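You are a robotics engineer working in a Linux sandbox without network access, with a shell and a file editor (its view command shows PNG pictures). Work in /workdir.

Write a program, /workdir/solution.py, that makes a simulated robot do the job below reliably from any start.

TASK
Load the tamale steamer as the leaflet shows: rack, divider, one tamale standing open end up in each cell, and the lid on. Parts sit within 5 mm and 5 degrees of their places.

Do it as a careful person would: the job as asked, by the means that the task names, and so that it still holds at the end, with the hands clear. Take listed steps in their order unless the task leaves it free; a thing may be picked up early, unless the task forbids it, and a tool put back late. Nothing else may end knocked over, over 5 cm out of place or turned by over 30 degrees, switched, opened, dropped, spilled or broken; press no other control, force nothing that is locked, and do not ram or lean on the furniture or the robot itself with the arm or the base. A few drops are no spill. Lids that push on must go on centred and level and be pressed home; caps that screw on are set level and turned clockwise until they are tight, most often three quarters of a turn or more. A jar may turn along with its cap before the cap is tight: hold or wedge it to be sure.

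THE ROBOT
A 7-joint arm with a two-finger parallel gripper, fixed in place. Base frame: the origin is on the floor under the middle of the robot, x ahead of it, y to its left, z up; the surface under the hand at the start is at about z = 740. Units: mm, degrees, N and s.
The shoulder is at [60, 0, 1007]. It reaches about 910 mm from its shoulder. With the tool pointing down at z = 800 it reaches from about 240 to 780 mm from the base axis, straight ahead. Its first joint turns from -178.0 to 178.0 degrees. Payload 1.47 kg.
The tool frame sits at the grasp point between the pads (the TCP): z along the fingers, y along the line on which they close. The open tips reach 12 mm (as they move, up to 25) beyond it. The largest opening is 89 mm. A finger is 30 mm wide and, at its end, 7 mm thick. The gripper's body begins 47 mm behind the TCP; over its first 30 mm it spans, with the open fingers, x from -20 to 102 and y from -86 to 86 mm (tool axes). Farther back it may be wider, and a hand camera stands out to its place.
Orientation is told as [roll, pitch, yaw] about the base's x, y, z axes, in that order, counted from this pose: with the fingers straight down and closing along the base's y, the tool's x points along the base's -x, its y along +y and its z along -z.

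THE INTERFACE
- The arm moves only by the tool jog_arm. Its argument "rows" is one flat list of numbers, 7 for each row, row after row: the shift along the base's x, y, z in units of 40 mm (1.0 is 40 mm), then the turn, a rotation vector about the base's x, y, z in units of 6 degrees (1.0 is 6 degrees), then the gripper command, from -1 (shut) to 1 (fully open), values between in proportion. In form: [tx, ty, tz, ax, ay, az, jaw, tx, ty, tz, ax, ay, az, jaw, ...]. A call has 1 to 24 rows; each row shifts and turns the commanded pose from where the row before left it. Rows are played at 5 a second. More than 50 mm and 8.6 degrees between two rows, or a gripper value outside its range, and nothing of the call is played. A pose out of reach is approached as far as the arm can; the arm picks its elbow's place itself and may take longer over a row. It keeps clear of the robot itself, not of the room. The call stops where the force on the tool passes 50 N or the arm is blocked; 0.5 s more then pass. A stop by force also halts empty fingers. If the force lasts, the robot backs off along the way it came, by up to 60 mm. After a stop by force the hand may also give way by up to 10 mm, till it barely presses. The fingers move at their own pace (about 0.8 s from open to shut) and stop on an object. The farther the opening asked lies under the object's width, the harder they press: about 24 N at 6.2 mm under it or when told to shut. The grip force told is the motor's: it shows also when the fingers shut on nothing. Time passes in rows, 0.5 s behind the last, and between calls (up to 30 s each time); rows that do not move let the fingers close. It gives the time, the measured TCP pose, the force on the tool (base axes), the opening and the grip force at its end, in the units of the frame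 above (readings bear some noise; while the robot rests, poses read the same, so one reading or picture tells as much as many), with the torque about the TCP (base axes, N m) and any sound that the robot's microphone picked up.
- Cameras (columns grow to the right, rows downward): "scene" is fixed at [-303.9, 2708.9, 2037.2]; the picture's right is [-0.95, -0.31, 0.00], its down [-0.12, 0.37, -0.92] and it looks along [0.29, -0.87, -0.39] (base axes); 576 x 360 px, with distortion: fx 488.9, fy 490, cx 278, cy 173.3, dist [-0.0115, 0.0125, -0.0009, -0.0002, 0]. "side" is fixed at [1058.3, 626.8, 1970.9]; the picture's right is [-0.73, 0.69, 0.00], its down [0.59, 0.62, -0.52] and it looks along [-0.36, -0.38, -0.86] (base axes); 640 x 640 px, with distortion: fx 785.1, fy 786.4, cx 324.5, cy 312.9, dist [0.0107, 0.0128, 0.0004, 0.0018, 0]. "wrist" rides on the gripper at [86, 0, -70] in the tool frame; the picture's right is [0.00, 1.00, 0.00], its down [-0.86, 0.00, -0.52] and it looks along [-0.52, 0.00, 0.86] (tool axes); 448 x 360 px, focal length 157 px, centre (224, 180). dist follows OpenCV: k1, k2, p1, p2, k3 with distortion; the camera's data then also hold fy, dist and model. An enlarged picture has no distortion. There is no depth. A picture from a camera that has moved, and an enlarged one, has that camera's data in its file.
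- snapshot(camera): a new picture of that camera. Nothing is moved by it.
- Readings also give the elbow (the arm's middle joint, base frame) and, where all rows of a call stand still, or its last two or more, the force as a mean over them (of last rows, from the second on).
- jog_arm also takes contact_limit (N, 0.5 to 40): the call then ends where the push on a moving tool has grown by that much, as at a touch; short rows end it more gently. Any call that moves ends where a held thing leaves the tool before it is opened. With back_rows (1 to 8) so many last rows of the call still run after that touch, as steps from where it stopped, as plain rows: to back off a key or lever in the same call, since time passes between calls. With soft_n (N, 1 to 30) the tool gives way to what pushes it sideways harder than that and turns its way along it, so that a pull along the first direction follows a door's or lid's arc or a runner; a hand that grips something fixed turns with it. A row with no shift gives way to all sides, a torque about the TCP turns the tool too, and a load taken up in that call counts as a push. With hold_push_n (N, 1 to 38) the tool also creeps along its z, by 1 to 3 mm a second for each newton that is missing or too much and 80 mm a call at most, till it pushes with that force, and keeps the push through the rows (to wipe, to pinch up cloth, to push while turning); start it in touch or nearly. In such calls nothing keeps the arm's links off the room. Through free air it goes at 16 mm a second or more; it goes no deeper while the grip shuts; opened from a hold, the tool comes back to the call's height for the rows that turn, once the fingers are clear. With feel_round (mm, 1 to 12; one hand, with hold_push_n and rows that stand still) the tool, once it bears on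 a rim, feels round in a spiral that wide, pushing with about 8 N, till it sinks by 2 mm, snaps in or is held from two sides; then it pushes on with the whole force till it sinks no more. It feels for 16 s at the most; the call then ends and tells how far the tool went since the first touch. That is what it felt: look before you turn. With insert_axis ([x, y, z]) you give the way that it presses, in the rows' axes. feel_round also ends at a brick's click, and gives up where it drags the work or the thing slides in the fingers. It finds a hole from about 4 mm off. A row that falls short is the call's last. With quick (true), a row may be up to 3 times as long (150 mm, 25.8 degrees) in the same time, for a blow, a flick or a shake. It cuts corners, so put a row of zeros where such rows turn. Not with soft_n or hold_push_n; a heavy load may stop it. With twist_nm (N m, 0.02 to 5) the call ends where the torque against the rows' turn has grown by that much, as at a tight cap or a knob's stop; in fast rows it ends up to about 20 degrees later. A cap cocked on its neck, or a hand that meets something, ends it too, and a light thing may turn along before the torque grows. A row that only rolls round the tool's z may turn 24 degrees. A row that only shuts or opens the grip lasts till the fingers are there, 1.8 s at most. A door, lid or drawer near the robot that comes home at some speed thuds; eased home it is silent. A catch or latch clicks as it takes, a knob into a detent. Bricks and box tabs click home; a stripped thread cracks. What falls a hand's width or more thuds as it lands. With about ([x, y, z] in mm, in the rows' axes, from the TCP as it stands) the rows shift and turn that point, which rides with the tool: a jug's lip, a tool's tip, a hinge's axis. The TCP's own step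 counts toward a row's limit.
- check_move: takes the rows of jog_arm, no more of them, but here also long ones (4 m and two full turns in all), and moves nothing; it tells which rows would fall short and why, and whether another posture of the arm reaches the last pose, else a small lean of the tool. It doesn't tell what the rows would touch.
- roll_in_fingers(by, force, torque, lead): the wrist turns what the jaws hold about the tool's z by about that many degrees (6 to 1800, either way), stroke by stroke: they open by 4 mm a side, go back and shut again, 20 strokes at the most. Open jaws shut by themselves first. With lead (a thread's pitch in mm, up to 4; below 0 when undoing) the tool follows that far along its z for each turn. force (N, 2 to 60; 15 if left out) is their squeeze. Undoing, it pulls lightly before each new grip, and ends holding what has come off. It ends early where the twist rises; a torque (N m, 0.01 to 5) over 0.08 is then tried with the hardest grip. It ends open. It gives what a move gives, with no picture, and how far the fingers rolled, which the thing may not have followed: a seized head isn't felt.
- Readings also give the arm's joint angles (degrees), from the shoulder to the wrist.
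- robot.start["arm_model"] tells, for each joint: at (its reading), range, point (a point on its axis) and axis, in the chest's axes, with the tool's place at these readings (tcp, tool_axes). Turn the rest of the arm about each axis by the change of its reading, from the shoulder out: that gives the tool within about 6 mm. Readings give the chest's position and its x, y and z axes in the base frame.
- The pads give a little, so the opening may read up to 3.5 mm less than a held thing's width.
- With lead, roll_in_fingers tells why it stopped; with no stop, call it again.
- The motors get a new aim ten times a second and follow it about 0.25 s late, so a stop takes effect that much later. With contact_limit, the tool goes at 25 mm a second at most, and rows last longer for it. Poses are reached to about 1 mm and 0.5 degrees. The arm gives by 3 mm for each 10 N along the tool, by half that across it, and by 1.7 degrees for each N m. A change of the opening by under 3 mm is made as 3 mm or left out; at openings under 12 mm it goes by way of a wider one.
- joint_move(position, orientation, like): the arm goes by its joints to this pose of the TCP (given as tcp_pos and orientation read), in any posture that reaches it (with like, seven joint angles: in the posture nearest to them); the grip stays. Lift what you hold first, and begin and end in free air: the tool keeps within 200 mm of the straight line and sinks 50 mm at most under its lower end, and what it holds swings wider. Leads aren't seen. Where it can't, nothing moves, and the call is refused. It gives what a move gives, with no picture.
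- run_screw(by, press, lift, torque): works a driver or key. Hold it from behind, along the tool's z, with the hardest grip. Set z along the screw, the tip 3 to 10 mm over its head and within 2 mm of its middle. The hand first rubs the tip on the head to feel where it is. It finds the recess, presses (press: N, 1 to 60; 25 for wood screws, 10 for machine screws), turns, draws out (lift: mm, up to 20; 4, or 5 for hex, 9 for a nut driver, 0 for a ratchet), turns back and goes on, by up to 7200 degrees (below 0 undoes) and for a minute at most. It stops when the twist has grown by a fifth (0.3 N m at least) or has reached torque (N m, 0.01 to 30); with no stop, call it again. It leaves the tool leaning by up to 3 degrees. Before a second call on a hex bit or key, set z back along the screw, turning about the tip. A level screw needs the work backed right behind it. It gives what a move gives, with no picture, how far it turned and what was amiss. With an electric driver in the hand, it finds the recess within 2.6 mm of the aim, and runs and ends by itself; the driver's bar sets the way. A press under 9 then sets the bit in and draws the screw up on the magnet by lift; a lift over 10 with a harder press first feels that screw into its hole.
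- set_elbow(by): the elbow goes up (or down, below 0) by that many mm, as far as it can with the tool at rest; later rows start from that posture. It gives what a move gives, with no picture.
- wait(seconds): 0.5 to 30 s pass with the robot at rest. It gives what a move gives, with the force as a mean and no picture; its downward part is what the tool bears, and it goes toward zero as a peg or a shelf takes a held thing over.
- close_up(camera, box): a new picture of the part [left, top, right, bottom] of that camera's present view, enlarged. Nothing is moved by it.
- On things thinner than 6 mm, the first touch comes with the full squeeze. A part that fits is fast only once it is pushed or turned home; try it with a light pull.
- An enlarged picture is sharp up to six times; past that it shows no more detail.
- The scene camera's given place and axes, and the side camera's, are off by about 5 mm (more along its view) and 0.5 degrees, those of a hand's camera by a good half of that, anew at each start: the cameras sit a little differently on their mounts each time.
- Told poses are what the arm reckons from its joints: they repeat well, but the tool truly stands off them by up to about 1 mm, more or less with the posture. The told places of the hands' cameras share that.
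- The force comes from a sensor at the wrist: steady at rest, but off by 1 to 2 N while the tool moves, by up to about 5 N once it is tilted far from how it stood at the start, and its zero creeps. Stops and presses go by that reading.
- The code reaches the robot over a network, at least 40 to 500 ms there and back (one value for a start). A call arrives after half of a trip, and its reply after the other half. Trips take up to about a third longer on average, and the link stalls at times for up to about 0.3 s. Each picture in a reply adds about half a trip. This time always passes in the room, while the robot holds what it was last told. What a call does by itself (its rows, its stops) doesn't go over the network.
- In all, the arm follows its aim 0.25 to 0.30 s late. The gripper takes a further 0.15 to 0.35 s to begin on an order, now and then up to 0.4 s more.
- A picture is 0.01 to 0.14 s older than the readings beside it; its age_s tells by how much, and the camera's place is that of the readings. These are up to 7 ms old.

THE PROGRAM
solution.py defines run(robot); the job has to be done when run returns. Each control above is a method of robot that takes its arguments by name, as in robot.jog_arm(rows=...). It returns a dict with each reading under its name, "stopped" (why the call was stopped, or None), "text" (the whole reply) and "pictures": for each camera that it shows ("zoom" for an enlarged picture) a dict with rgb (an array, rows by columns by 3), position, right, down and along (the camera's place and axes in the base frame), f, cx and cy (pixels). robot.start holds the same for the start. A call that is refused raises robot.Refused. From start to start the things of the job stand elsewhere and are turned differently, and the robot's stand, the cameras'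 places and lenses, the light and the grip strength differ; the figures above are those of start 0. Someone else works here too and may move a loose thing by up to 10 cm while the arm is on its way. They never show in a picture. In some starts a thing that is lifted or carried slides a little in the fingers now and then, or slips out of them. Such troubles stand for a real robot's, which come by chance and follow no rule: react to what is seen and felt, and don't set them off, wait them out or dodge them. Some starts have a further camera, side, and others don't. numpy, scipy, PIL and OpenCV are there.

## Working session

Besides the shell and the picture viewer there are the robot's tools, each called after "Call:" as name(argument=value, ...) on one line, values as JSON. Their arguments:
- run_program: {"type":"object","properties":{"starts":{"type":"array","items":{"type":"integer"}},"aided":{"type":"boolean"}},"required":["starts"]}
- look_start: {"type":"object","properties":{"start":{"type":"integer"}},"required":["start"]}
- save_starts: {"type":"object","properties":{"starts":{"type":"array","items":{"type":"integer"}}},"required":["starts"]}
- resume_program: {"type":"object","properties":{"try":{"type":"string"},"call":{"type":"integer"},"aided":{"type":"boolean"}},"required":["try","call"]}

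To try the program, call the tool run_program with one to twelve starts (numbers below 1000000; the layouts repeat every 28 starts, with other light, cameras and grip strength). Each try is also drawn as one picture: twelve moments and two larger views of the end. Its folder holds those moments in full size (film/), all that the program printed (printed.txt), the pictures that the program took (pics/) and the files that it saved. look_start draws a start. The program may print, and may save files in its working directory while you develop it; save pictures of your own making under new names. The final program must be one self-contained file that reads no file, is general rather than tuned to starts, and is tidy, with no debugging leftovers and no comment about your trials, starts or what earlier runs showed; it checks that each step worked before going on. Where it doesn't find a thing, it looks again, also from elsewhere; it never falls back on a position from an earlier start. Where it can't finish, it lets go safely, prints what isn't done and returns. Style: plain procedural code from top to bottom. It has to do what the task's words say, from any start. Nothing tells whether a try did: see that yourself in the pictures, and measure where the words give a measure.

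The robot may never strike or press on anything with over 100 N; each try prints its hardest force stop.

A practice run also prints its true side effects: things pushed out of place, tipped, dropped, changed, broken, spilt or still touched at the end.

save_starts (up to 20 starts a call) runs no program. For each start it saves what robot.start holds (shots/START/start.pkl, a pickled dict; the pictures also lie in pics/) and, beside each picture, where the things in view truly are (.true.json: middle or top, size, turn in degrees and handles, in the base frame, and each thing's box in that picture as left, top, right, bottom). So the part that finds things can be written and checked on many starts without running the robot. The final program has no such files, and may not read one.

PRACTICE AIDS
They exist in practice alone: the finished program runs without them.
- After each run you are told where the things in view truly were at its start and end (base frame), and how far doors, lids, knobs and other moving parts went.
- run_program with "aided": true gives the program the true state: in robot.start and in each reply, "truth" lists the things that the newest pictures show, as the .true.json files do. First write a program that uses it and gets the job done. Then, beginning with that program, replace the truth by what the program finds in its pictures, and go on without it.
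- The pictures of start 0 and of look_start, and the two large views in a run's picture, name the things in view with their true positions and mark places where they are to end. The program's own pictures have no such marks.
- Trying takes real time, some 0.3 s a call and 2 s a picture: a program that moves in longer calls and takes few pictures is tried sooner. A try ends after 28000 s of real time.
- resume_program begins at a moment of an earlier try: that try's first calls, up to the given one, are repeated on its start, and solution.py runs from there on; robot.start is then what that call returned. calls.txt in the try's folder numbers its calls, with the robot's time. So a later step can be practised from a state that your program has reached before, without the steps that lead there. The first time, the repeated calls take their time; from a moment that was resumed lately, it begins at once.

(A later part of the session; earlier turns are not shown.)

```bash
cd /workdir; cat src/60_job.py
```

```text
# ---------------------------------------------------------------- planning a move

def post_grasps(height, leans):
    """Tool poses in a steel part's frame that take its post, tube or knob, in groups by their lean."""
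    return [[shift(0, 0, height + 12 * np.sin(np.radians(lean))) @ hand_down(yaw, lean) @ shift(0, 0, -12)
             for yaw in range(0, 360, 15)] for lean in leans]


def edge_grasps(kind):
    """Tool poses in a part's frame that take the rack's deck between two legs, a vane's corner or the lid's edge."""
    pad = {"rack": turn("z", 30) @ shift(76, 0, RACK_DECK - DECK_THICKNESS / 2) @ turn("x", 90),
           "divider": shift(70, 0, 19), "lid": shift(85, 0, 6) @ turn("y", 12) @ turn("x", 90)}[kind]
    pads = [turn("z", angle) @ pad for angle in np.linspace(0, 360, EDGE_HOLDS[kind][0], endpoint=False)]
    leans = ((130,), (110,), (150,), (90,)) if kind == "divider" else ((90,), (70, 110))
    return [[pad @ hand_down(90 + 90 * side, side * lean) @ shift(0, 0, -12)
             for pad in pads for side in (-1, 1) for lean in group] for group in leans]


def end_grasps():
    """Tool poses in a tamale's frame that take its open end by the flat sides."""
    return [[shift(0, 0, 32) @ hand_down(yaw, side * lean) @ shift(0, 0, -13) for yaw in (0, 180) for side in (-1, 1)]
            for lean in (0, 10, 20)]


def side_grasps(pose):
    """Tool poses in a tamale's frame that take it by the middle, leaning from its open end, the pads about level."""
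    roll = np.clip(wrap(heading(pose[2]), 90), -25, 25)
    return [[shift(0, 0, 3) @ hand_down(roll + yaw, lean) @ shift(0, 0, -14.5) for yaw in range(0, 360, 90)]
            for lean in (70, 75, 80, 85, 90)]


def width_in(kind, grasp):
    """The width of a thing between the fingers."""
    if kind == "tamale":
        across = grasp[0, 1] ** 2
        return round(np.sqrt(across * TAMALE_WIDTH ** 2 + (1 - across) * TAMALE_THICKNESS ** 2))
    return HOLDS[kind][1] if np.hypot(*(grasp @ (0, 0, 12, 1))[:2]) < 40 else EDGE_HOLDS[kind][1]


def backed_off(tools, distance):
    """Tool poses moved as nearly upwards as is possible between their own fingers."""
    tools = np.array(tools)
    way = (0, 0, 1) - tools[..., :3, 1] * tools[..., 2:3, 1]
    tools[..., :3, 3] += distance * way / np.maximum(np.linalg.norm(way, axis=-1, keepdims=True), 0.5)
    return tools


def headroom(world, kind, pose):
    """How far a thing is lifted from a pose to be clear of its neighbours, or of the pot's rim."""
    if in_pot(world, pose):
        return max(45, TABLE_Z + POT_HEIGHT + 20 - underside(kind, pose))
    return 110 if kind in HOLDS and tilt(pose) > 8 else 50


def hand_room(world, name, tools, width, height):
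    """The clearance of the barely open hand at each tool pose and on its way up from there."""
    gaps = room(world, tools, width + 5.5, [name])
    for distance in (height, height / 2):
        left = gaps > 0
        gaps[left] = np.minimum(gaps[left], room(world, backed_off(tools[left], distance), width + 5.5, [name]))
    return gaps


def plan(world, name, grasp_groups, goals, merits, margin):
    """The best grasp, from the first group that allows any, and the goal to go with it; None if there is none."""
    kind, pose, goals = kind_of(name), world["things"][name], np.array(goals)
    for grasps in grasp_groups if len(goals) else []:
        options = []
        for grasp in grasps:
            if (pose @ grasp)[2, 2] > -0.5:
                continue
            width = width_in(kind, grasp)
            tools = [pose @ grasp @ shift(0, 0, -back) for back in (0, APPROACH / 2, APPROACH)]
            gap = room(world, [*tools, raised(tools[0], headroom(world, kind, pose))], width + 5.5, [name]).min()
            if gap < 0:
                continue
            gaps = hand_room(world, name, goals @ grasp, width, max(90, headroom(world, kind, goals[0])))
            wrists = np.abs(inverse(world["arm"], [pose @ grasp, *goals @ grasp])[0][:, 6])
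            scores = min(gap, 8) + np.minimum(gaps, 3 * margin) + merits - 0.02 * wrists[0] - 0.04 * wrists[1:]
            options += [(score, grasp, goal) for score, goal in zip(scores[gaps > margin], goals[gaps > margin])]
        if options:
            return max(options, key=lambda option: option[0])[1:]
    return None


def free_poses(world, name, poses, margin):
    """Those of the poses in which a thing is well clear of the others, and its gaps there."""
    spheres, poses = load_spheres(kind_of(name)), np.array(poses)
    gaps = gap_to_things(world, apply(poses, spheres[:, :3]), spheres[:, 3], (name, "board", "table"))
    return poses[gaps > margin], gaps[gaps > margin]


def plan_standing_up(world, name, grasp_groups):
    """A tamale is stood up on the board, where it can then be taken from above."""
    board, steps = world["things"]["board"], range(-120, 121, 40)
    goals, gaps = free_poses(world, name, [board @ upright(x, y, BOARD_HEIGHT + TAMALE_LENGTH / 2, yaw)
                                           for x in steps for y in steps for yaw in range(0, 360, 20)], 20)
    next_gaps = [hand_room(world, name, goals @ grasp, 55, 80) for grasp in end_grasps()[0][::2]]
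    gaps = np.minimum(gaps, np.maximum(*next_gaps))
    merits = np.minimum(gaps, 35) - 0.03 * np.linalg.norm(goals[:, :2, 3] - world["things"][name][:2, 3], axis=1)
    return plan(world, name, grasp_groups, goals[gaps > 10], merits[gaps > 10], 12)


def awkward_grasps(world, name):
    """The few grasps that best suit a tamale which lies askew or hemmed in, be it off its middle or by the tips."""
    holds = np.array([(z, lean, yaw, depth) for z in (-36, -20, 3, 20, 34) for lean in range(-170, 181, 10)
                      for yaw in range(0, 360, 10) for depth in (14.5, 19) if z * np.cos(np.radians(lean)) > 20
                      or abs(z * np.cos(np.radians(lean))) < 20 and 45 < abs(lean) < 135])
    grasps = np.array([shift(0, 0, z) @ hand_down(yaw, lean) @ shift(0, 0, -depth) for z, lean, yaw, depth in holds])
    tools, gaps = world["things"][name] @ grasps, np.full(len(holds), -np.inf)
    widths = np.array([width_in("tamale", grasp) for grasp in grasps])
    for width in set(widths):
        chosen = (widths == width) & (tools[:, 2, 2] < -0.5)
        gaps[chosen] = room(world, tools[chosen], width + 5.5, [name])
    z, lean, yaw, depth = holds.T
    merits = (np.minimum(gaps, 4) - np.abs(z) / 20 - np.abs(np.abs(lean) - 90) / 40 - np.abs(wrap(yaw, 90)) / 15
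              - depth / 3 - tools[:, 2, 2])
    return [[grasps[k]] for k in np.argsort(-merits) if gaps[k] > 0][:25]


def plan_laying_down(world, name):
    """A tamale that can't be stood up as it lies is laid on the board, within easy reach, open end away."""
    sides = grounded("tamale", [lying(0, 0, 0, 0, 0, roll) for roll in range(0, 360, 45)])
    places = [world["things"]["board"] @ upright(x, y, BOARD_HEIGHT + 2, yaw)
              for x in range(-90, 91, 30) for y in range(-120, 121, 20) for yaw in (0, 25)]
    goals, gaps = free_poses(world, name, [place @ side for place in places for side in sides], 14)
    reaches = np.linalg.norm(goals[:, :2, 3] - SHOULDER[:2], axis=1)
    merits = np.minimum(gaps, 30) - np.abs(reaches - 520) / 10 + 15 * np.abs(goals[:, 2, 1])
    return plan(world, name, awkward_grasps(world, name), goals, merits, 2)


def plan_tamale(world, name):
    """An upright tamale goes into the first free cell, or is set right in its own; any other goes via the board."""
    pose, places = world["things"][name], [seats(world, "tamale", [cell])[0] for cell in range(CELLS)]
    others = [world["things"][other] for other in tamales(world) if other != name]
    free = [cell for cell in range(CELLS) if all(apart(places[cell], other) > 35 for other in others)]
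    own = [cell for cell in free if apart(places[cell], pose) < 25]
    if tilt(pose) > 35:
        return plan_standing_up(world, name, side_grasps(pose)) or plan_laying_down(world, name)
    return (plan(world, name, end_grasps(), seats(world, "tamale", (own + free)[:1]), np.array([8, 0]), 1)
            or plan_standing_up(world, name, awkward_grasps(world, name)))


def plan_setting_out(world, name, grasp_groups, poses):
    """A part is set down, turned as in one of the poses, on the stretch of table where the parts first stood."""
    corners = np.array([place[:3, 3] for place in world["places"].values()])
    spots = [np.array([a, b, 4 - a - b]) @ corners / 4 for a in range(5) for b in range(5 - a)]
    goals, gaps = free_poses(world, name, [upright(x, y, TABLE_Z, yaw) @ pose for pose in grounded(name, poses)
                                           for x, y, _ in spots for yaw in range(0, 360, 20)], 15)
    reaches = np.linalg.norm(goals[:, :2, 3] - SHOULDER[:2], axis=1)
    merits = np.minimum(gaps, 40) - np.abs(reaches - 540) / 5 - 20 * goals[:, 0, 2]
    return plan(world, name, grasp_groups, goals, merits, 8)


def plan_part(world, name):
    """An upright steel part goes into its place. Any other is stood up first, or else laid where it can be."""
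    grasp_groups = post_grasps(HOLDS[name][0], range(0, 41, 5))
    if tilt(world["things"][name]) < 8 and (choice := plan(world, name, grasp_groups, seats(world, name), 0, 3)):
        return choice
    count, _, side_tilt = EDGE_HOLDS[name]
    on_its_side = turned(turn("y", side_tilt), 180 + np.arange(count) * 360 / count)
    groups = grasp_groups + post_grasps(*SIDE_HOLDS[name])
    groups.sort(key=lambda grasps: round(4 * (world["things"][name] @ grasps)[:, 2, 2].min()))
    return (plan_setting_out(world, name, groups, [np.eye(4)])
            or plan_setting_out(world, name, edge_grasps(name), on_its_side))


def plan_move(world, name):
    """The grasp and the goal of a thing's next move; None if it can't be taken."""
    return plan_tamale(world, name) if kind_of(name) == "tamale" else plan_part(world, name)


# ---------------------------------------------------------------- handling

def best_opening(world, name, tool, width):
    """The opening that leaves the fingers most room between a thing and its neighbours."""
    return max((width + extra for extra in (30, 22, 15, 10, 5.5)),
               key=lambda opening: min((opening - width) / 2, room(world, [tool], opening, [name])[0]))


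def pinch_gently(world, width):
    """Closes on a tamale just firmly enough to carry it: a hard grip would crush it."""
    opening, squeeze = world["opening"], world["squeezes"].get(width, 3.9)
    for _ in range(6):
        set_opening(world, width - squeeze)
        if 3.3 < world["grip force"] < 8:
            world["squeezes"][width] = squeeze
            return
        squeeze += np.clip((5.3 - world["grip force"]) / 3, -2, 1.2)
        set_opening(world, opening)
    raise Mishap("the tamale can't be gripped gently")


def take_hold(world, name, tool, width):
    """Goes from just short of a thing to the tool pose, makes sure that the thing is still there, and grips it."""
    kind, pose = kind_of(name), world["things"][name]
    if jog(world, tool, 8, contact_limit=3) and mismatch(world["tool"], tool)[0] > 3:
        raise Mishap(f"the fingers touched something on their way to the {kind}")
    if tilt(pose) < 100 and not in_pot(world, pose) and apart(inspect(world, name, pose), pose) > 5:
        raise Mishap(f"the {kind} has moved")
    if kind == "tamale":
        pinch_gently(world, width)
    else:
        set_opening(world, 0)
        if abs(world["opening"] - width + 1.5) > 4:
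            raise Mishap(f"the fingers missed the {kind}")


def pick_up(world, name, grasp):
    kind, pose = kind_of(name), world["things"][name]
    tool, width = pose @ grasp, width_in(kind, grasp)
    opening = best_opening(world, name, tool, width)
    travel(world, tool @ shift(0, 0, -APPROACH))
    set_opening(world, opening)
    try:
        take_hold(world, name, tool, width)
    except Mishap:
        set_opening(world, opening)
        jog(world, tool @ shift(0, 0, -APPROACH), 15)
        raise
    world.update(held=name, width=width, grip=inv(grasp), home=world["things"].pop(name))
    if jog(world, raised(world["aim"], headroom(world, kind, pose)), 15):
        raise Mishap(f"the {kind} caught on something")


def lower(world, goal):
    """Lowers the carried thing until it is borne. Returns how far above the goal it came to rest."""
    tool = goal @ inv(world["grip"])
    touch = {"tamale": 2.5, "rack": 4, "divider": 8, "lid": 6}[kind_of(world["held"])]
    if not jog(world, raised(tool, 7), 8, contact_limit=touch):
        jog(world, raised(tool, -12), 1.2, contact_limit=touch)
    return world["tool"][2, 3] - tool[2, 3]


def let_go(world, goal):
    name, world["held"] = world["held"], None
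    world["things"][name] = goal
    set_opening(world, best_opening(world, name, world["tool"], world["width"]))
    if jog(world, backed_off(world["tool"], 90), 15):
        raise Mishap("the hand caught on something")


def come_alongside(world, tool):
    """Raises a load beside the pot, over the middle of the table, to cross the rim on the level from there."""
    side = np.sign(world["tool"][1, 3] - world["things"]["pot"][1, 3])
    distance = 145 if kind_of(world["held"]) == "tamale" else 225
    middle = raised(world["things"]["pot"], tool[2, 3] - TABLE_Z)[:3, 3]
    points = [middle + (turn("z", side * angle) @ (distance, 0, 0, 0))[:3] for angle in range(45, 121, 15)]
    for point in sorted(points, key=lambda point: abs(point[0] - 570)):
        gate = shift(*(point - tool[:3, 3])) @ tool
        if room(world, [gate], world["opening"])[0] > 20:
            return travel(world, gate)


def put_down(world, goal):
    kind = kind_of(world["held"])
    above = raised(goal, headroom(world, kind, goal))
    if in_pot(world, goal) and not in_pot(world, world["home"]):
        come_alongside(world, above @ inv(world["grip"]))
    travel(world, above @ inv(world["grip"]))
    if kind in HOLDS and not in_pot(world, goal):
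        lower(world, goal)
        return let_go(world, goal)
    for _ in range(3):
        inspect_grip(world)
        if in_pot(world, goal):
            inspect_pot(world)
        travel(world, above @ inv(world["grip"]))
        if -9 < lower(world, goal) < (LIP_DEPTH if kind == "lid" else 4.5):
            return let_go(world, goal)
        jog(world, above @ inv(world["grip"]), 15)
    raise Mishap(f"the {kind} doesn't go down into its place")


def move(world, name, choice):
    """Looks at a thing from close by and, unless it is in its place, takes it where the plan says."""
    travel(world, world["things"][name] @ choice[0] @ shift(0, 0, -APPROACH))
    world["things"][name] = inspect(world, name, world["things"].pop(name))
    if seated(world, name):
        return
    if not (choice := plan_move(world, name)):
        raise Mishap(f"the {kind_of(name)} can't be taken as it lies")
    grasp, goal = choice
    world["checked"] = False
    pick_up(world, name, grasp)
    put_down(world, goal)
    if in_pot(world, goal):
        world["things"][name] = inspect(world, name, world["things"].pop(name))


def tip_lid(world, pose):
    """Presses down the far side of an upturned lid, which raises its near edge to where it can be taken."""
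    far = np.cross(np.cross(pose[:3, 2], turn("z", bearing(pose))[:3, 0]), pose[:3, 2])
    x, y, _ = (pose @ (0, 0, 15, 1))[:3] + 68 * far / np.linalg.norm(far)
    tools = [shift(x, y, TABLE_Z + 35) @ hand_down(bearing(pose) + side) for side in (-90, 90)]
    gaps = room(world, tools, 0)
    if gaps.max() > 5:
        set_opening(world, 0)
        travel(world, raised(tools[gaps.argmax()], 130))
        jog(world, tools[gaps.argmax()], 5, contact_limit=6)
        jog(world, raised(world["tool"], 15), 2)


def back_off(world):
    """After a mishap: returns what is held to where it came from, and takes the hand clear."""
    if world["held"]:
        jog(world, raised(world["tool"], 15), 15)
        try:
            put_down(world, world["home"])
        except Mishap:
            if world["held"]:
                jog(world, raised(world["tool"], -250), 5, contact_limit=4)
                let_go(world, world["tool"] @ world["grip"])
    jog(world, backed_off(world["tool"], np.clip(TABLE_Z + 260 - world["tool"][2, 3], 0, 150)), 20)
    set_opening(world, FULL_OPENING)


# ---------------------------------------------------------------- the job

def fit_part(world, name):
    """Puts the rack, the divider or the lid in its place."""
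    for _ in range(6):
        if seated(world, name):
            return world["packed"].append(name)
        if not (choice := plan_move(world, name)):
            pose = world["things"].pop(name)
            if name == "lid" and tilt(pose) > 135:
                tip_lid(world, pose)
            raise Mishap(f"the {name} can't be taken as it lies")
        move(world, name, choice)
    raise Mishap(f"the {name} doesn't sit right")


def fill_cells(world):
    """Stands a tamale in each cell. Strays in the pot go first, then the one that is upright, then the nearest."""
    for _ in range(6 * CELLS):
        poses = {name: world["things"][name] for name in tamales(world) if not seated(world, name)}
        order = sorted(poses, key=lambda name: (not in_pot(world, poses[name]), -round(poses[name][2, 3] / 25),
                                                np.linalg.norm(poses[name][:2, 3])))
        if order:
            name, choice = next(((name, choice) for name in order if (choice := plan_move(world, name))), (None, None))
            if not name:
                raise Mishap("no tamale is left that can be taken")
            move(world, name, choice)
        elif len(tamales(world)) < CELLS:
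            raise Mishap("a tamale is missing")
        elif not world["checked"]:
            look_into_pot(world)
        else:
            return
    raise Mishap("the tamales don't stay in their places")


def persist(world, step, *arguments):
    """Does a step; after each mishap it backs off, finds everything anew and goes on from there."""
    for attempt in range(12):
        try:
            if attempt and step not in (calibrate, find_everything):
                find_everything(world)
            return step(world, *arguments)
        except (Mishap, world["robot"].Refused) as mishap:
            print(f"Mishap: {mishap}.")
            back_off(world)
    raise Mishap("it went wrong too often")


def run(robot):
    world = {"robot": robot, "arm": read_arm_model(robot.start), "things": {}, "places": {}, "packed": [], "held": None, "jaw": 1.0,
             "mount": np.zeros(6), "white": None, "seen": 0, "surveys": 0, "first shades": {},
             "squeezes": {}, "checked": False}
    note(world, robot.start)
    picture = robot.start["pictures"]["wrist"]
    world["lens"] = {**camera_of(picture), "size": np.array(picture["rgb"].shape[1::-1])}
    world["lens"]["camera"] = inv(world["tool"]) @ world["lens"]["camera"]
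    left = ["rack", "divider", "tamales", "lid"]
    try:
        jog(world, raised(world["tool"], max(0, TABLE_Z + 360 - world["tool"][2, 3])))
        persist(world, calibrate)
        persist(world, find_everything)
        while left:
            if left[0] == "tamales":
                persist(world, fill_cells)
            else:
                persist(world, fit_part, left[0])
            left.pop(0)
        jog(world, raised(world["tool"], 60))
        print("The steamer is loaded.")
    except (Mishap, robot.Refused) as mishap:
        print(f"Stopped, as {mishap}. Not done: {', '.join(left)}.")
```

```bash
cd /workdir; cat src/50_finding.py
```

```text
# ---------------------------------------------------------------- finding things

# How far a thing may be off in nudge's six steps.
ON_LEVEL = np.array([8, 8, 0, 0, 0, 5.0])
NEARLY_LEVEL = np.array([8, 8, 1.5, 1, 1, 5.0])
ON_ITS_SIDE = np.array([8, 0.7, 8, 0.7, 5, 1.5])
ANY_WAY = np.array([6, 6, 6, 5, 5, 5.0])

# For the search of the whole table: the turns tried, the grid's step, the blur and the least fit that counts.
SWEEPS = {"leaflet": (range(-30, 31, 5), 12, 3.0, 0.6), "board": (range(-30, 31, 5), 12, 3.0, 0.5),
          "pot": ([0], 6, 1.5, 0.5), "lid": ([0], 6, 1.5, 0.6), "rack": ([0], 6, 1.5, 0.5),
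          "divider": (np.arange(7) * CELL_ANGLE / 7, 7, 1.5, 0.33)}
ROUGH_SHAPES = {"rack": "deck"}
# The least fit that counts from close by.
CLOSE_FITS = {"rack": 0.4, "divider": 0.35, "lid": 0.55, "tamale": 0.22}


def tamales(world):
    return [name for name in world["things"] if kind_of(name) == "tamale"]


def in_pot(world, pose):
    return apart(pose, world["things"]["pot"]) < POT_RADIUS


def support_at(world, point):
    """The height of the board or the table under a point."""
    x, y, _ = apply(inv(world["things"]["board"]), point[None])[0]
    return TABLE_Z + BOARD_HEIGHT * (abs(x) < BOARD_HALF_X and abs(y) < BOARD_HALF_Y)


def seats(world, kind, cells=range(CELLS)):
    """The poses that the leaflet gives a part, with all the turns in which it looks the same."""
    pot, deck = world["things"]["pot"], POT_FLOOR + RACK_DECK
    if kind == "rack":
        return turned(raised(pot, POT_FLOOR), (0, 180))
    if kind == "divider":
        return turned(raised(pot, deck), 180 + np.arange(CELLS) * CELL_ANGLE)
    if kind == "lid":
        return turned(raised(pot, POT_HEIGHT - LIP_DEPTH), range(0, 360, 15))
    return [pot @ turn("z", cell * CELL_ANGLE) @ upright(CELL_RADIUS, 0, deck + TAMALE_LENGTH / 2, yaw)
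            for cell in cells for yaw in (0, 180)]


def seated(world, name, cells=range(CELLS)):
    """Whether a part was last seen in its place."""
    kind, pose = kind_of(name), world["things"][name]
    if kind == "lid":
        pose = pose @ turn("z", heading(world["things"]["pot"][:, 0]) - heading(pose[:, 0]))
    misses = np.array([mismatch(pose, seat) for seat in seats(world, kind, cells)])
    return bool((misses < (3.0 if kind == "tamale" else 3.5, 3.0)).all(1).any())


def within_rim(world, view):
    return masked(view, cover(view, apply(world["things"]["pot"], circle(POT_BORE, POT_HEIGHT, 36)), 0))


def beside(world, views, names):
    """The views without the pot or the lid, whose round edges are easily taken for the rack's."""
    for name in set(names) & set(world["things"]):
        radius, heights = {"pot": (POT_RADIUS, (0, POT_HEIGHT)), "lid": (LID_RADIUS, (0, LID_EDGE))}[name]
        body = apply(world["things"][name], np.vstack([circle(radius, z, 36) for z in heights]))
        views = [masked(view, 1 - cover(view, body)) for view in views]
    return views


def table_places(step, nearest=220):
    places = grid(900, step) + SHOULDER + (0, 0, TABLE_Z)
    return places[places[:, 0] > nearest]


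def along_the_way(world, start, points, reach):
    """Which of the points lie within reach of the way from a pose to the pot, as a thing that fell on it would."""
    way = np.linspace(start[:2, 3], world["things"]["pot"][:2, 3], 20)
    return np.linalg.norm(points[..., None, :2] - way, axis=-1).min(-1) < reach


def sweep_table(world, views, kind):
    """Finds an upright thing where it was before, or else anywhere on the table. Returns its pose, or None."""
    yaws, step, blur, least = SWEEPS[kind]
    shape, play = ROUGH_SHAPES.get(kind, kind), ANY_WAY if kind in HOLDS else ON_LEVEL
    views = beside(world, views, {"pot", "lid"} - {kind} if kind in HOLDS else ())
    if kind in world["things"]:
        pose, quality = best_fit(views, shape, [world["things"][kind]], grid(6, 2), play, blur=1.0)
        if quality > least + 0.1:
            return pose
    places = table_places(step, 500 if kind == "leaflet" else 220)
    if kind == "board":
        places = places[apply(inv(world["things"]["leaflet"]), places)[:, 0] < 0]
    scores = np.array([match(views, shape, turn("z", yaw), places, blur, 56, from_above=True) for yaw in yaws])
    fits = []
    for _ in range(6):
        k, place = np.unravel_index(scores.argmax(), scores.shape)
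        scores[:, np.linalg.norm(places - places[place], axis=1) < 35] = -1
        guesses = turned(upright(*places[place], yaws[k]), range(-60, 61, 4) if kind == "pot" else (-4, 0, 4))
        fits.append(best_fit(views, shape, guesses, grid(1.5 * step, step / 3), play, keep=1, blur=1.0))
    pose, quality = best_of(fits)
    return pose if quality > least else None


def view_from_above(world, pose, height, angles):
    """Takes the camera over a pose, with its side turned by the first of the angles that the arm can manage."""
    for angle in angles:
        for lean in (0, 10, 20, 30):
            side = upright(*pose[:3, 3], bearing(pose) + angle)
            tool = side @ shift(0, 0, height) @ hand_down(0, lean) @ shift(-50, 0, 0)
            if room(world, [tool], world["opening"])[0] > 25:
                return travel(world, tool)
    raise Mishap("the camera can't be brought over a thing")


def look_from_two_sides(world, spot, height):
    """Two close views of what lies within a hand's width of a spot."""
    views = []
    for side in (-1, 1):
        view_from_above(world, spot, height, (75 * side, 45 * side, 15 * side))
        views.append(photograph(world, "pot", raised(spot, -POT_HEIGHT), margin=4))
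    return views


def fit_closely(views, kind, pose):
    """Fits a steel part, which may be a little off this pose and turned about its own axis, to close views."""
    play = NEARLY_LEVEL if tilt(pose) < 3 else ANY_WAY
    guesses = turned(pose, np.arange(-25, 26, 5) if kind == "divider" else (-1, 0, 1))
    pose, quality = best_fit(views, ROUGH_SHAPES.get(kind, kind), guesses, grid(14, 2), play)
    if kind == "rack":
        return best_fit(views, kind, turned(pose, np.arange(-90, 90, 1.5)), grid(3, 1), play)
    return pose, quality


def tumbled(kind, leans, step, rolls=(0,)):
    """Poses of a part that leans in any direction, in steps of some degrees, with its broadest part on the origin."""
    middle = shift(0, 0, -{"rack": RACK_DECK, "divider": VANE_HEIGHT / 2, "lid": LID_EDGE}[kind])
    return [turn("z", yaw) @ turn("y", lean) @ turn("z", 180 + roll) @ middle for lean in leans for roll in rolls
            for yaw in np.linspace(0, 360, 1 + int(360 / step * np.sin(np.radians(lean))), endpoint=False)]


def grounded(kind, poses):
    """The poses moved up or down until the thing just touches the height 0."""
    return [raised(pose, -underside(kind, pose)) for pose in poses]


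def search_poses(views, kind, guesses, places):
    """Tries each guess at each place and refines the likeliest. Returns the best pose and how well it fits."""
    shape, peaks = ROUGH_SHAPES.get(kind, kind), []
    for guess in guesses:
        scores = match(views, shape, guess, places, 2.0, 64, from_above=True)
        peaks.append((scores.max(), shift(*places[scores.argmax()]) @ guess))
    nearby = np.vstack([grid(9, 3) + (0, 0, z) for z in range(-12, 13, 4)])
    steps = [(0, 0, 0, *lean[:2], roll) for lean in grid(6, 4) for roll in ((-4, 4) if kind == "divider" else (0,))]
    return best_of(best_fit(views, shape, [nudge(pose, step) for step in steps], nearby, ANY_WAY, 2, 1.0)
                   for _, pose in sorted(peaks, key=lambda peak: -peak[0])[:100])


def changed_places(views, places):
    """Those of the places where the table has most changed since it was first seen."""
    edges, showing = 0, 0.3
    for view in views:
        layers = np.dstack([np.linalg.norm(view["edges"], axis=2) ** 2 * view["free"], view["free"]])
        values = sample(cv2.GaussianBlur(layers, (0, 0), 16), project(view, places + (0, 0, 60)))
        edges, showing = edges + values[:, 0], showing + values[:, 1]
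    return places[np.argsort(-edges / showing)[:1200]]


def find_fallen_part(world, kind, table_views, pot_views):
    """Finds a steel part that lies in any way: in or on the pot, on the table, or leaning on something."""
    pose, quality = fit_closely(pot_views, kind, seats(world, kind)[0])
    if quality > CLOSE_FITS[kind] + 0.12:
        return pose
    views = [only_changes(view) for view in table_views]
    rolls = np.arange(4 if kind == "divider" else 1) * CELL_ANGLE / 4
    pot, places = world["things"]["pot"][:3, 3], table_places(9)
    places = places[along_the_way(world, world["places"][kind], places, 300)]
    on_table = changed_places(views, places[np.linalg.norm(places - pot, axis=1) > POT_RADIUS + 10])
    on_pot = np.vstack([grid(66 if z < 140 else 120, 10) + pot + (0, 0, z) for z in range(30, 200, 11)])
    pose, quality = best_of([
        search_poses(views, kind, tumbled(kind, range(0, 100, 11), 11, rolls), on_pot),
        search_poses(views, kind, grounded(kind, tumbled(kind, range(0, 177, 11), 11, rolls)), on_table)])
    if quality < 0.3:
        raise Mishap(f"the {kind} is not to be seen")
    return fit_closely(views, kind, pose)[0]


def husk_in(world, view):
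    """An image that is 1 where the view has the colour of a corn husk."""
    husk = (view["yellow"] > world["white"] + 0.22).astype(np.float32)
    return cv2.morphologyEx(husk, cv2.MORPH_CLOSE, np.ones((3, 3)))


def husk_share(world, views, pose):
    """How much of a tamale's picture has the husk's colour."""
    covers = [cover(view, outline(view, "tamale", pose), 0) * view["free"] for view in views]
    husk = sum((area * husk_in(world, view)).sum() for area, view in zip(covers, views))
    return husk / (sum(area.sum() for area in covers) + 1)


def add_tamale(world, pose):
    world["seen"] += 1
    world["things"][f"tamale {world['seen']}"] = pose


def stray_husk(world, views, tried):
    """The view and the pixel of the thickest patch of husk that no known tamale explains, or None."""
    patches = []
    for view in views:
        left = husk_in(world, view) * view["free"]
        for name in ("leaflet", *tamales(world)):
            left *= 1 - cover(view, outline(view, kind_of(name), world["things"][name]))
        for point in tried:
            left *= 1 - cover(view, point + circle(45, 0, 12))
        depths = cv2.distanceTransform(left.astype(np.uint8), cv2.DIST_L2, 3)
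        for row, column in zip(*np.nonzero((depths == cv2.dilate(depths, np.ones((9, 9)))) & (depths > 2))):
            point = point_at(view, column + 1j * row, TABLE_Z + 30)
            thickness = depths[row, column] * np.linalg.norm(point - view["camera"][:3, 3]) / view["f"]
            if thickness > 9 and point[0] > 180 and along_the_way(world, world["things"]["board"], point, 320):
                patches.append((thickness, view, column + 1j * row))
    return max(patches, key=lambda patch: patch[0])[1:] if patches else None


def find_flat_tamales(world, views):
    """Finds the tamales that lie flat on the board or on the table."""
    tried = []
    while len(tamales(world)) < CELLS and len(tried) < 25 and (patch := stray_husk(world, views, tried)):
        point = point_at(*patch, TABLE_Z + 30)
        point = point_at(*patch, support_at(world, point) + TAMALE_THICKNESS / 2)
        guesses = [lying(*point, yaw) for yaw in range(0, 360, 12)]
        pose, quality = best_fit(views, "tamale", guesses, grid(50, 4), ON_ITS_SIDE, blur=1.5)
        known = any(apart(pose, world["things"][name]) < 30 for name in tamales(world))
        if quality > 0.33 and husk_share(world, views, pose) > 0.75 and not known:
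            add_tamale(world, pose)
        else:
            tried.append(point)


def find_stray_tamales(world, views):
    """Looks closely, from two sides, at each patch of husk that is left, for a tamale that lies in any way."""
    tried = []
    while len(tamales(world)) < CELLS and len(tried) < 4 and (patch := stray_husk(world, views, tried)):
        inside = in_pot(world, shift(*point_at(*patch, TABLE_Z + 125)))
        heights = TABLE_Z + (np.arange(85, 166, 10) if inside else np.arange(16, 77, 10))
        spot = shift(*point_at(*patch, heights.mean()))
        close_views = look_from_two_sides(world, spot, 190)
        offsets = np.vstack([grid(49, 7) + point_at(*patch, z) - spot[:3, 3] for z in heights])
        guesses = [lying(*spot[:3, 3], yaw, pitch, roll) for pitch in (-30, -15, 0, 15, 30, 50, 70, 90)
                   for yaw in range(0, 360, 15) for roll in (0, 90)]
        pose, quality = best_fit(close_views, "tamale", guesses, offsets, ANY_WAY, keep=10, blur=3.0)
        guesses = [guess for end in turned(pose, (0, 180), "x") for guess in turned(end, range(0, 360, 20))]
        pose, quality = best_fit(close_views, "tamale", guesses, grid(6, 3), ANY_WAY, keep=6)
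        if tilt(pose) < 5 and not inside:
            foot = support_at(world, pose[:3, 3])
            pose = upright(*pose[:2, 3], foot + TAMALE_LENGTH / 2, heading(pose[:, 0]))
            pose, quality = best_fit(close_views, "tamale", turned(pose, (0, 180)), grid(6, 1.5), ON_LEVEL)
        known = any(mismatch(pose, world["things"][name])[0] < 22 for name in tamales(world))
        if quality > 0.3 and husk_share(world, close_views, pose) > 0.6 and not known:
            add_tamale(world, pose)
        else:
            tried.append(spot[:3, 3])


def note_pose(world, name, pose):
    """Takes note of where a thing is; what is packed goes with the pot."""
    for part in world["packed"] if name == "pot" else []:
        world["things"][part] = pose @ inv(world["things"]["pot"]) @ world["things"][part]
    world["things"][name] = pose


def look_into_pot(world, height=115):
    """Measures the pot from two sides, and the tamales that stand in its cells. Returns the views."""
    views = look_from_two_sides(world, raised(world["things"]["pot"], POT_HEIGHT), height)
    pose, quality = best_fit(views, "pot", turned(world["things"]["pot"], (-3, 0, 3)), grid(10, 2), ON_LEVEL)
    for name in tamales(world):
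        if in_pot(world, world["things"][name]):
            del world["things"][name]
    if quality > 0.45:
        note_pose(world, "pot", pose)
    inner = [within_rim(world, view) for view in views]
    for cell in range(CELLS if "divider" in world["packed"] else 0):
        guesses = [guess for seat in seats(world, "tamale", [cell]) for guess in turned(seat, (-8, 0, 8))]
        pose, quality = best_fit(inner, "tamale", guesses, grid(8, 1.5), ON_LEVEL, blur=1.0)
        if quality > 0.3 and husk_share(world, inner, pose) > 0.4:
            add_tamale(world, pose)
    world["checked"] = True
    return views


def survey(world):
    """Looks the table over, from other places than the last time, and finds all but the tamales. Returns the views."""
    reach, swing = ((500, -8), (420, 8))[world["surveys"] % 2]
    world["surveys"] += 1
    views = []
    for angle in (36, 3, -35):
        travel(world, shift(*SHOULDER) @ turn("z", angle + swing) @ shift(reach, 0, TABLE_Z + 450) @ hand_down(0, 15))
        views.append(close_up(world, np.tile(world["lens"]["size"], 2) * (0.138, 0, 0.862, 0.723)))
        views[-1]["first shades"] = world["first shades"].setdefault((reach, angle), views[-1]["shades"])
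    for kind in SWEEPS:
        if kind in world["packed"]:
            continue
        if (pose := sweep_table(world, views, kind)) is not None:
            note_pose(world, kind, pose)
        elif kind not in world["things"] and kind not in world["places"]:
            raise Mishap(f"the {kind} is not to be seen")
    world["places"] = world["places"] or {part: world["things"][part] for part in HOLDS}
    return views


def find_everything(world):
    table_views = survey(world)
    outer_views = beside(world, table_views, ["pot"])
    for name in tamales(world):
        del world["things"][name]
    find_flat_tamales(world, outer_views)
    fallen = [part for part in HOLDS if part not in world["things"]]
    pot_views = look_into_pot(world, 190 if fallen else 115)
    for part in fallen:
        world["things"][part] = find_fallen_part(world, part, table_views, pot_views)
    if "divider" in world["packed"] and not in_pot(world, world["things"]["lid"]):
        find_stray_tamales(world, [within_rim(world, view) for view in pot_views] + outer_views)


def calibrate(world):
    """Finds the camera's white from the rack's deck, and how it sits on the hand from the deck's holes."""
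    views = survey(world)
    rack, holes = world["things"]["rack"], rack_holes()
    deck = apply(rack, circle(66, RACK_DECK, 24))
    shades = np.hstack([sample(view["yellow"], project(view, deck)) for view in views])
    world["white"] = np.median(shades[shades != 0])
    views, fits = [], []
    for yaw, lean in ((-90, 25), (-90, 0), (0, 0), (90, 0), (90, 25)):
        tool = upright(*rack[:3, 3], bearing(rack) + yaw) @ shift(-lean, 0, 215) @ hand_down(0, lean)
        if room(world, [tool], world["opening"])[0] > 20:
            travel(world, tool)
            views.append(photograph(world, "rack", rack))
            rack = inspect(world, "rack", rack, views[-1])
            fits.append(rack)
    seen = [project(view, apply(fit, holes)) for view, fit in zip(views, fits)]

    def errors(values):
        points = apply(nudge(rack, values[6:]), holes)
        misses = np.hstack([project({**view, "camera": nudge(view["camera"], values[:6])}, points) - pixels
                            for view, pixels in zip(views, seen)])
        height = points[:, 2].mean() - TABLE_Z - RACK_DECK
        return np.r_[misses.real, misses.imag, values[:3], 10 * values[3:6], 3 * height]

    if len(views) < 3 or np.std((result := least_squares(errors, np.zeros(12))).fun) > 1.2:
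        raise Mishap("the views of the rack don't agree")
    world["mount"] = result.x[:6]


def inspect(world, name, pose, view=None):
    """Measures, from close by, a thing that should be at about this pose."""
    kind = kind_of(name)
    view = view or photograph(world, kind, pose)
    if kind != "lid" and in_pot(world, pose) and pose[2, 3] < TABLE_Z + 90:
        view = within_rim(world, view)
    if kind == "tamale":
        axis = "z" if tilt(pose) < 45 else "y" if abs(pose[2, 1]) > 0.7 else "x"
        ends = turned(pose, (0, 180), axis) if 60 < tilt(pose) < 120 else [pose]
        guesses = [guess for end in ends for side in turned(end, (0, 180)) for guess in turned(side, (-6, 0, 6), axis)]
        play = ON_LEVEL if tilt(pose) < 3 else ON_ITS_SIDE if abs(pose[2, 1]) > 0.995 else ANY_WAY / 2
        pose, quality = best_fit([view], kind, guesses, grid(10, 1.5), play)
        if quality < 0.5 and len(ends) > 1:
            guesses = [guess for end in turned(pose, (0, 180), axis) for guess in turned(end, range(0, 360, 10))]
            pose, quality = best_of([(pose, quality), best_fit([view], kind, guesses, grid(6, 1.5), ANY_WAY / 2, 6)])
    else:
        pose, quality = fit_closely([view], kind, pose)
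    if quality < CLOSE_FITS[kind]:
        raise Mishap(f"the {kind} is not where it should be")
    return pose


def inspect_grip(world):
    """Measures how the carried thing sits in the fingers: it may have slid or swung between the pads."""
    kind, tool, pose = kind_of(world["held"]), world["tool"], world["tool"] @ world["grip"]
    views = [photograph(world, kind, pose)]
    across = world["grip"][1, :3] ** 2
    play = np.r_[1.5 - 0.5 * across, 0.3 + 1.2 * across]
    if kind != "tamale":
        play[5] = 3
    guesses = turned(pose, {"rack": range(-90, 90, 2), "divider": range(-24, 25, 2)}.get(kind, [0]))
    pose, quality = best_fit(views, kind, guesses, np.zeros((1, 3)), 0.7 * play, keep=5)
    pads = tool @ shift(0, 0, 12)
    guesses = [swung @ inv(pads) @ pose for swung in turned(pads, np.arange(-15, 16, 1.5), "y")]
    slid, slid_quality = best_fit(views, kind, guesses, grid(14, 1, (tool[:3, 0], tool[:3, 2])), play, keep=6, blur=1.5)
    if max(quality, slid_quality) < 0.25:
        raise Mishap(f"the {kind} is not in the fingers as it should be")
    world["grip"] = inv(tool) @ (slid if slid_quality > quality + 0.04 else pose)


def inspect_pot(world):
    """Makes sure, with a thing held over it, that the pot is still in its place."""
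    kind, pot = kind_of(world["held"]), world["things"]["pot"]
    view = photograph(world, "pot", pot, margin=4)
    if kind != "divider":
        view = masked(view, 1 - cover(view, outline(view, kind, world["tool"] @ world["grip"]), 3))
    shares = []
    for reach in (2, 12):
        pose = best_fit([view], "pot", [pot], grid(reach, 1), ON_LEVEL * reach / 15, blur=1.0)[0]
        evidence, showing = agreement(view, outline(view, "pot", pose), np.zeros((1, 3)), 0.0)[:, 0]
        shares.append((evidence + 3) / (showing + 5))
    if shares[0] < max(0.3, shares[1] - 0.15):
        raise Mishap("the pot is not where it was")
```

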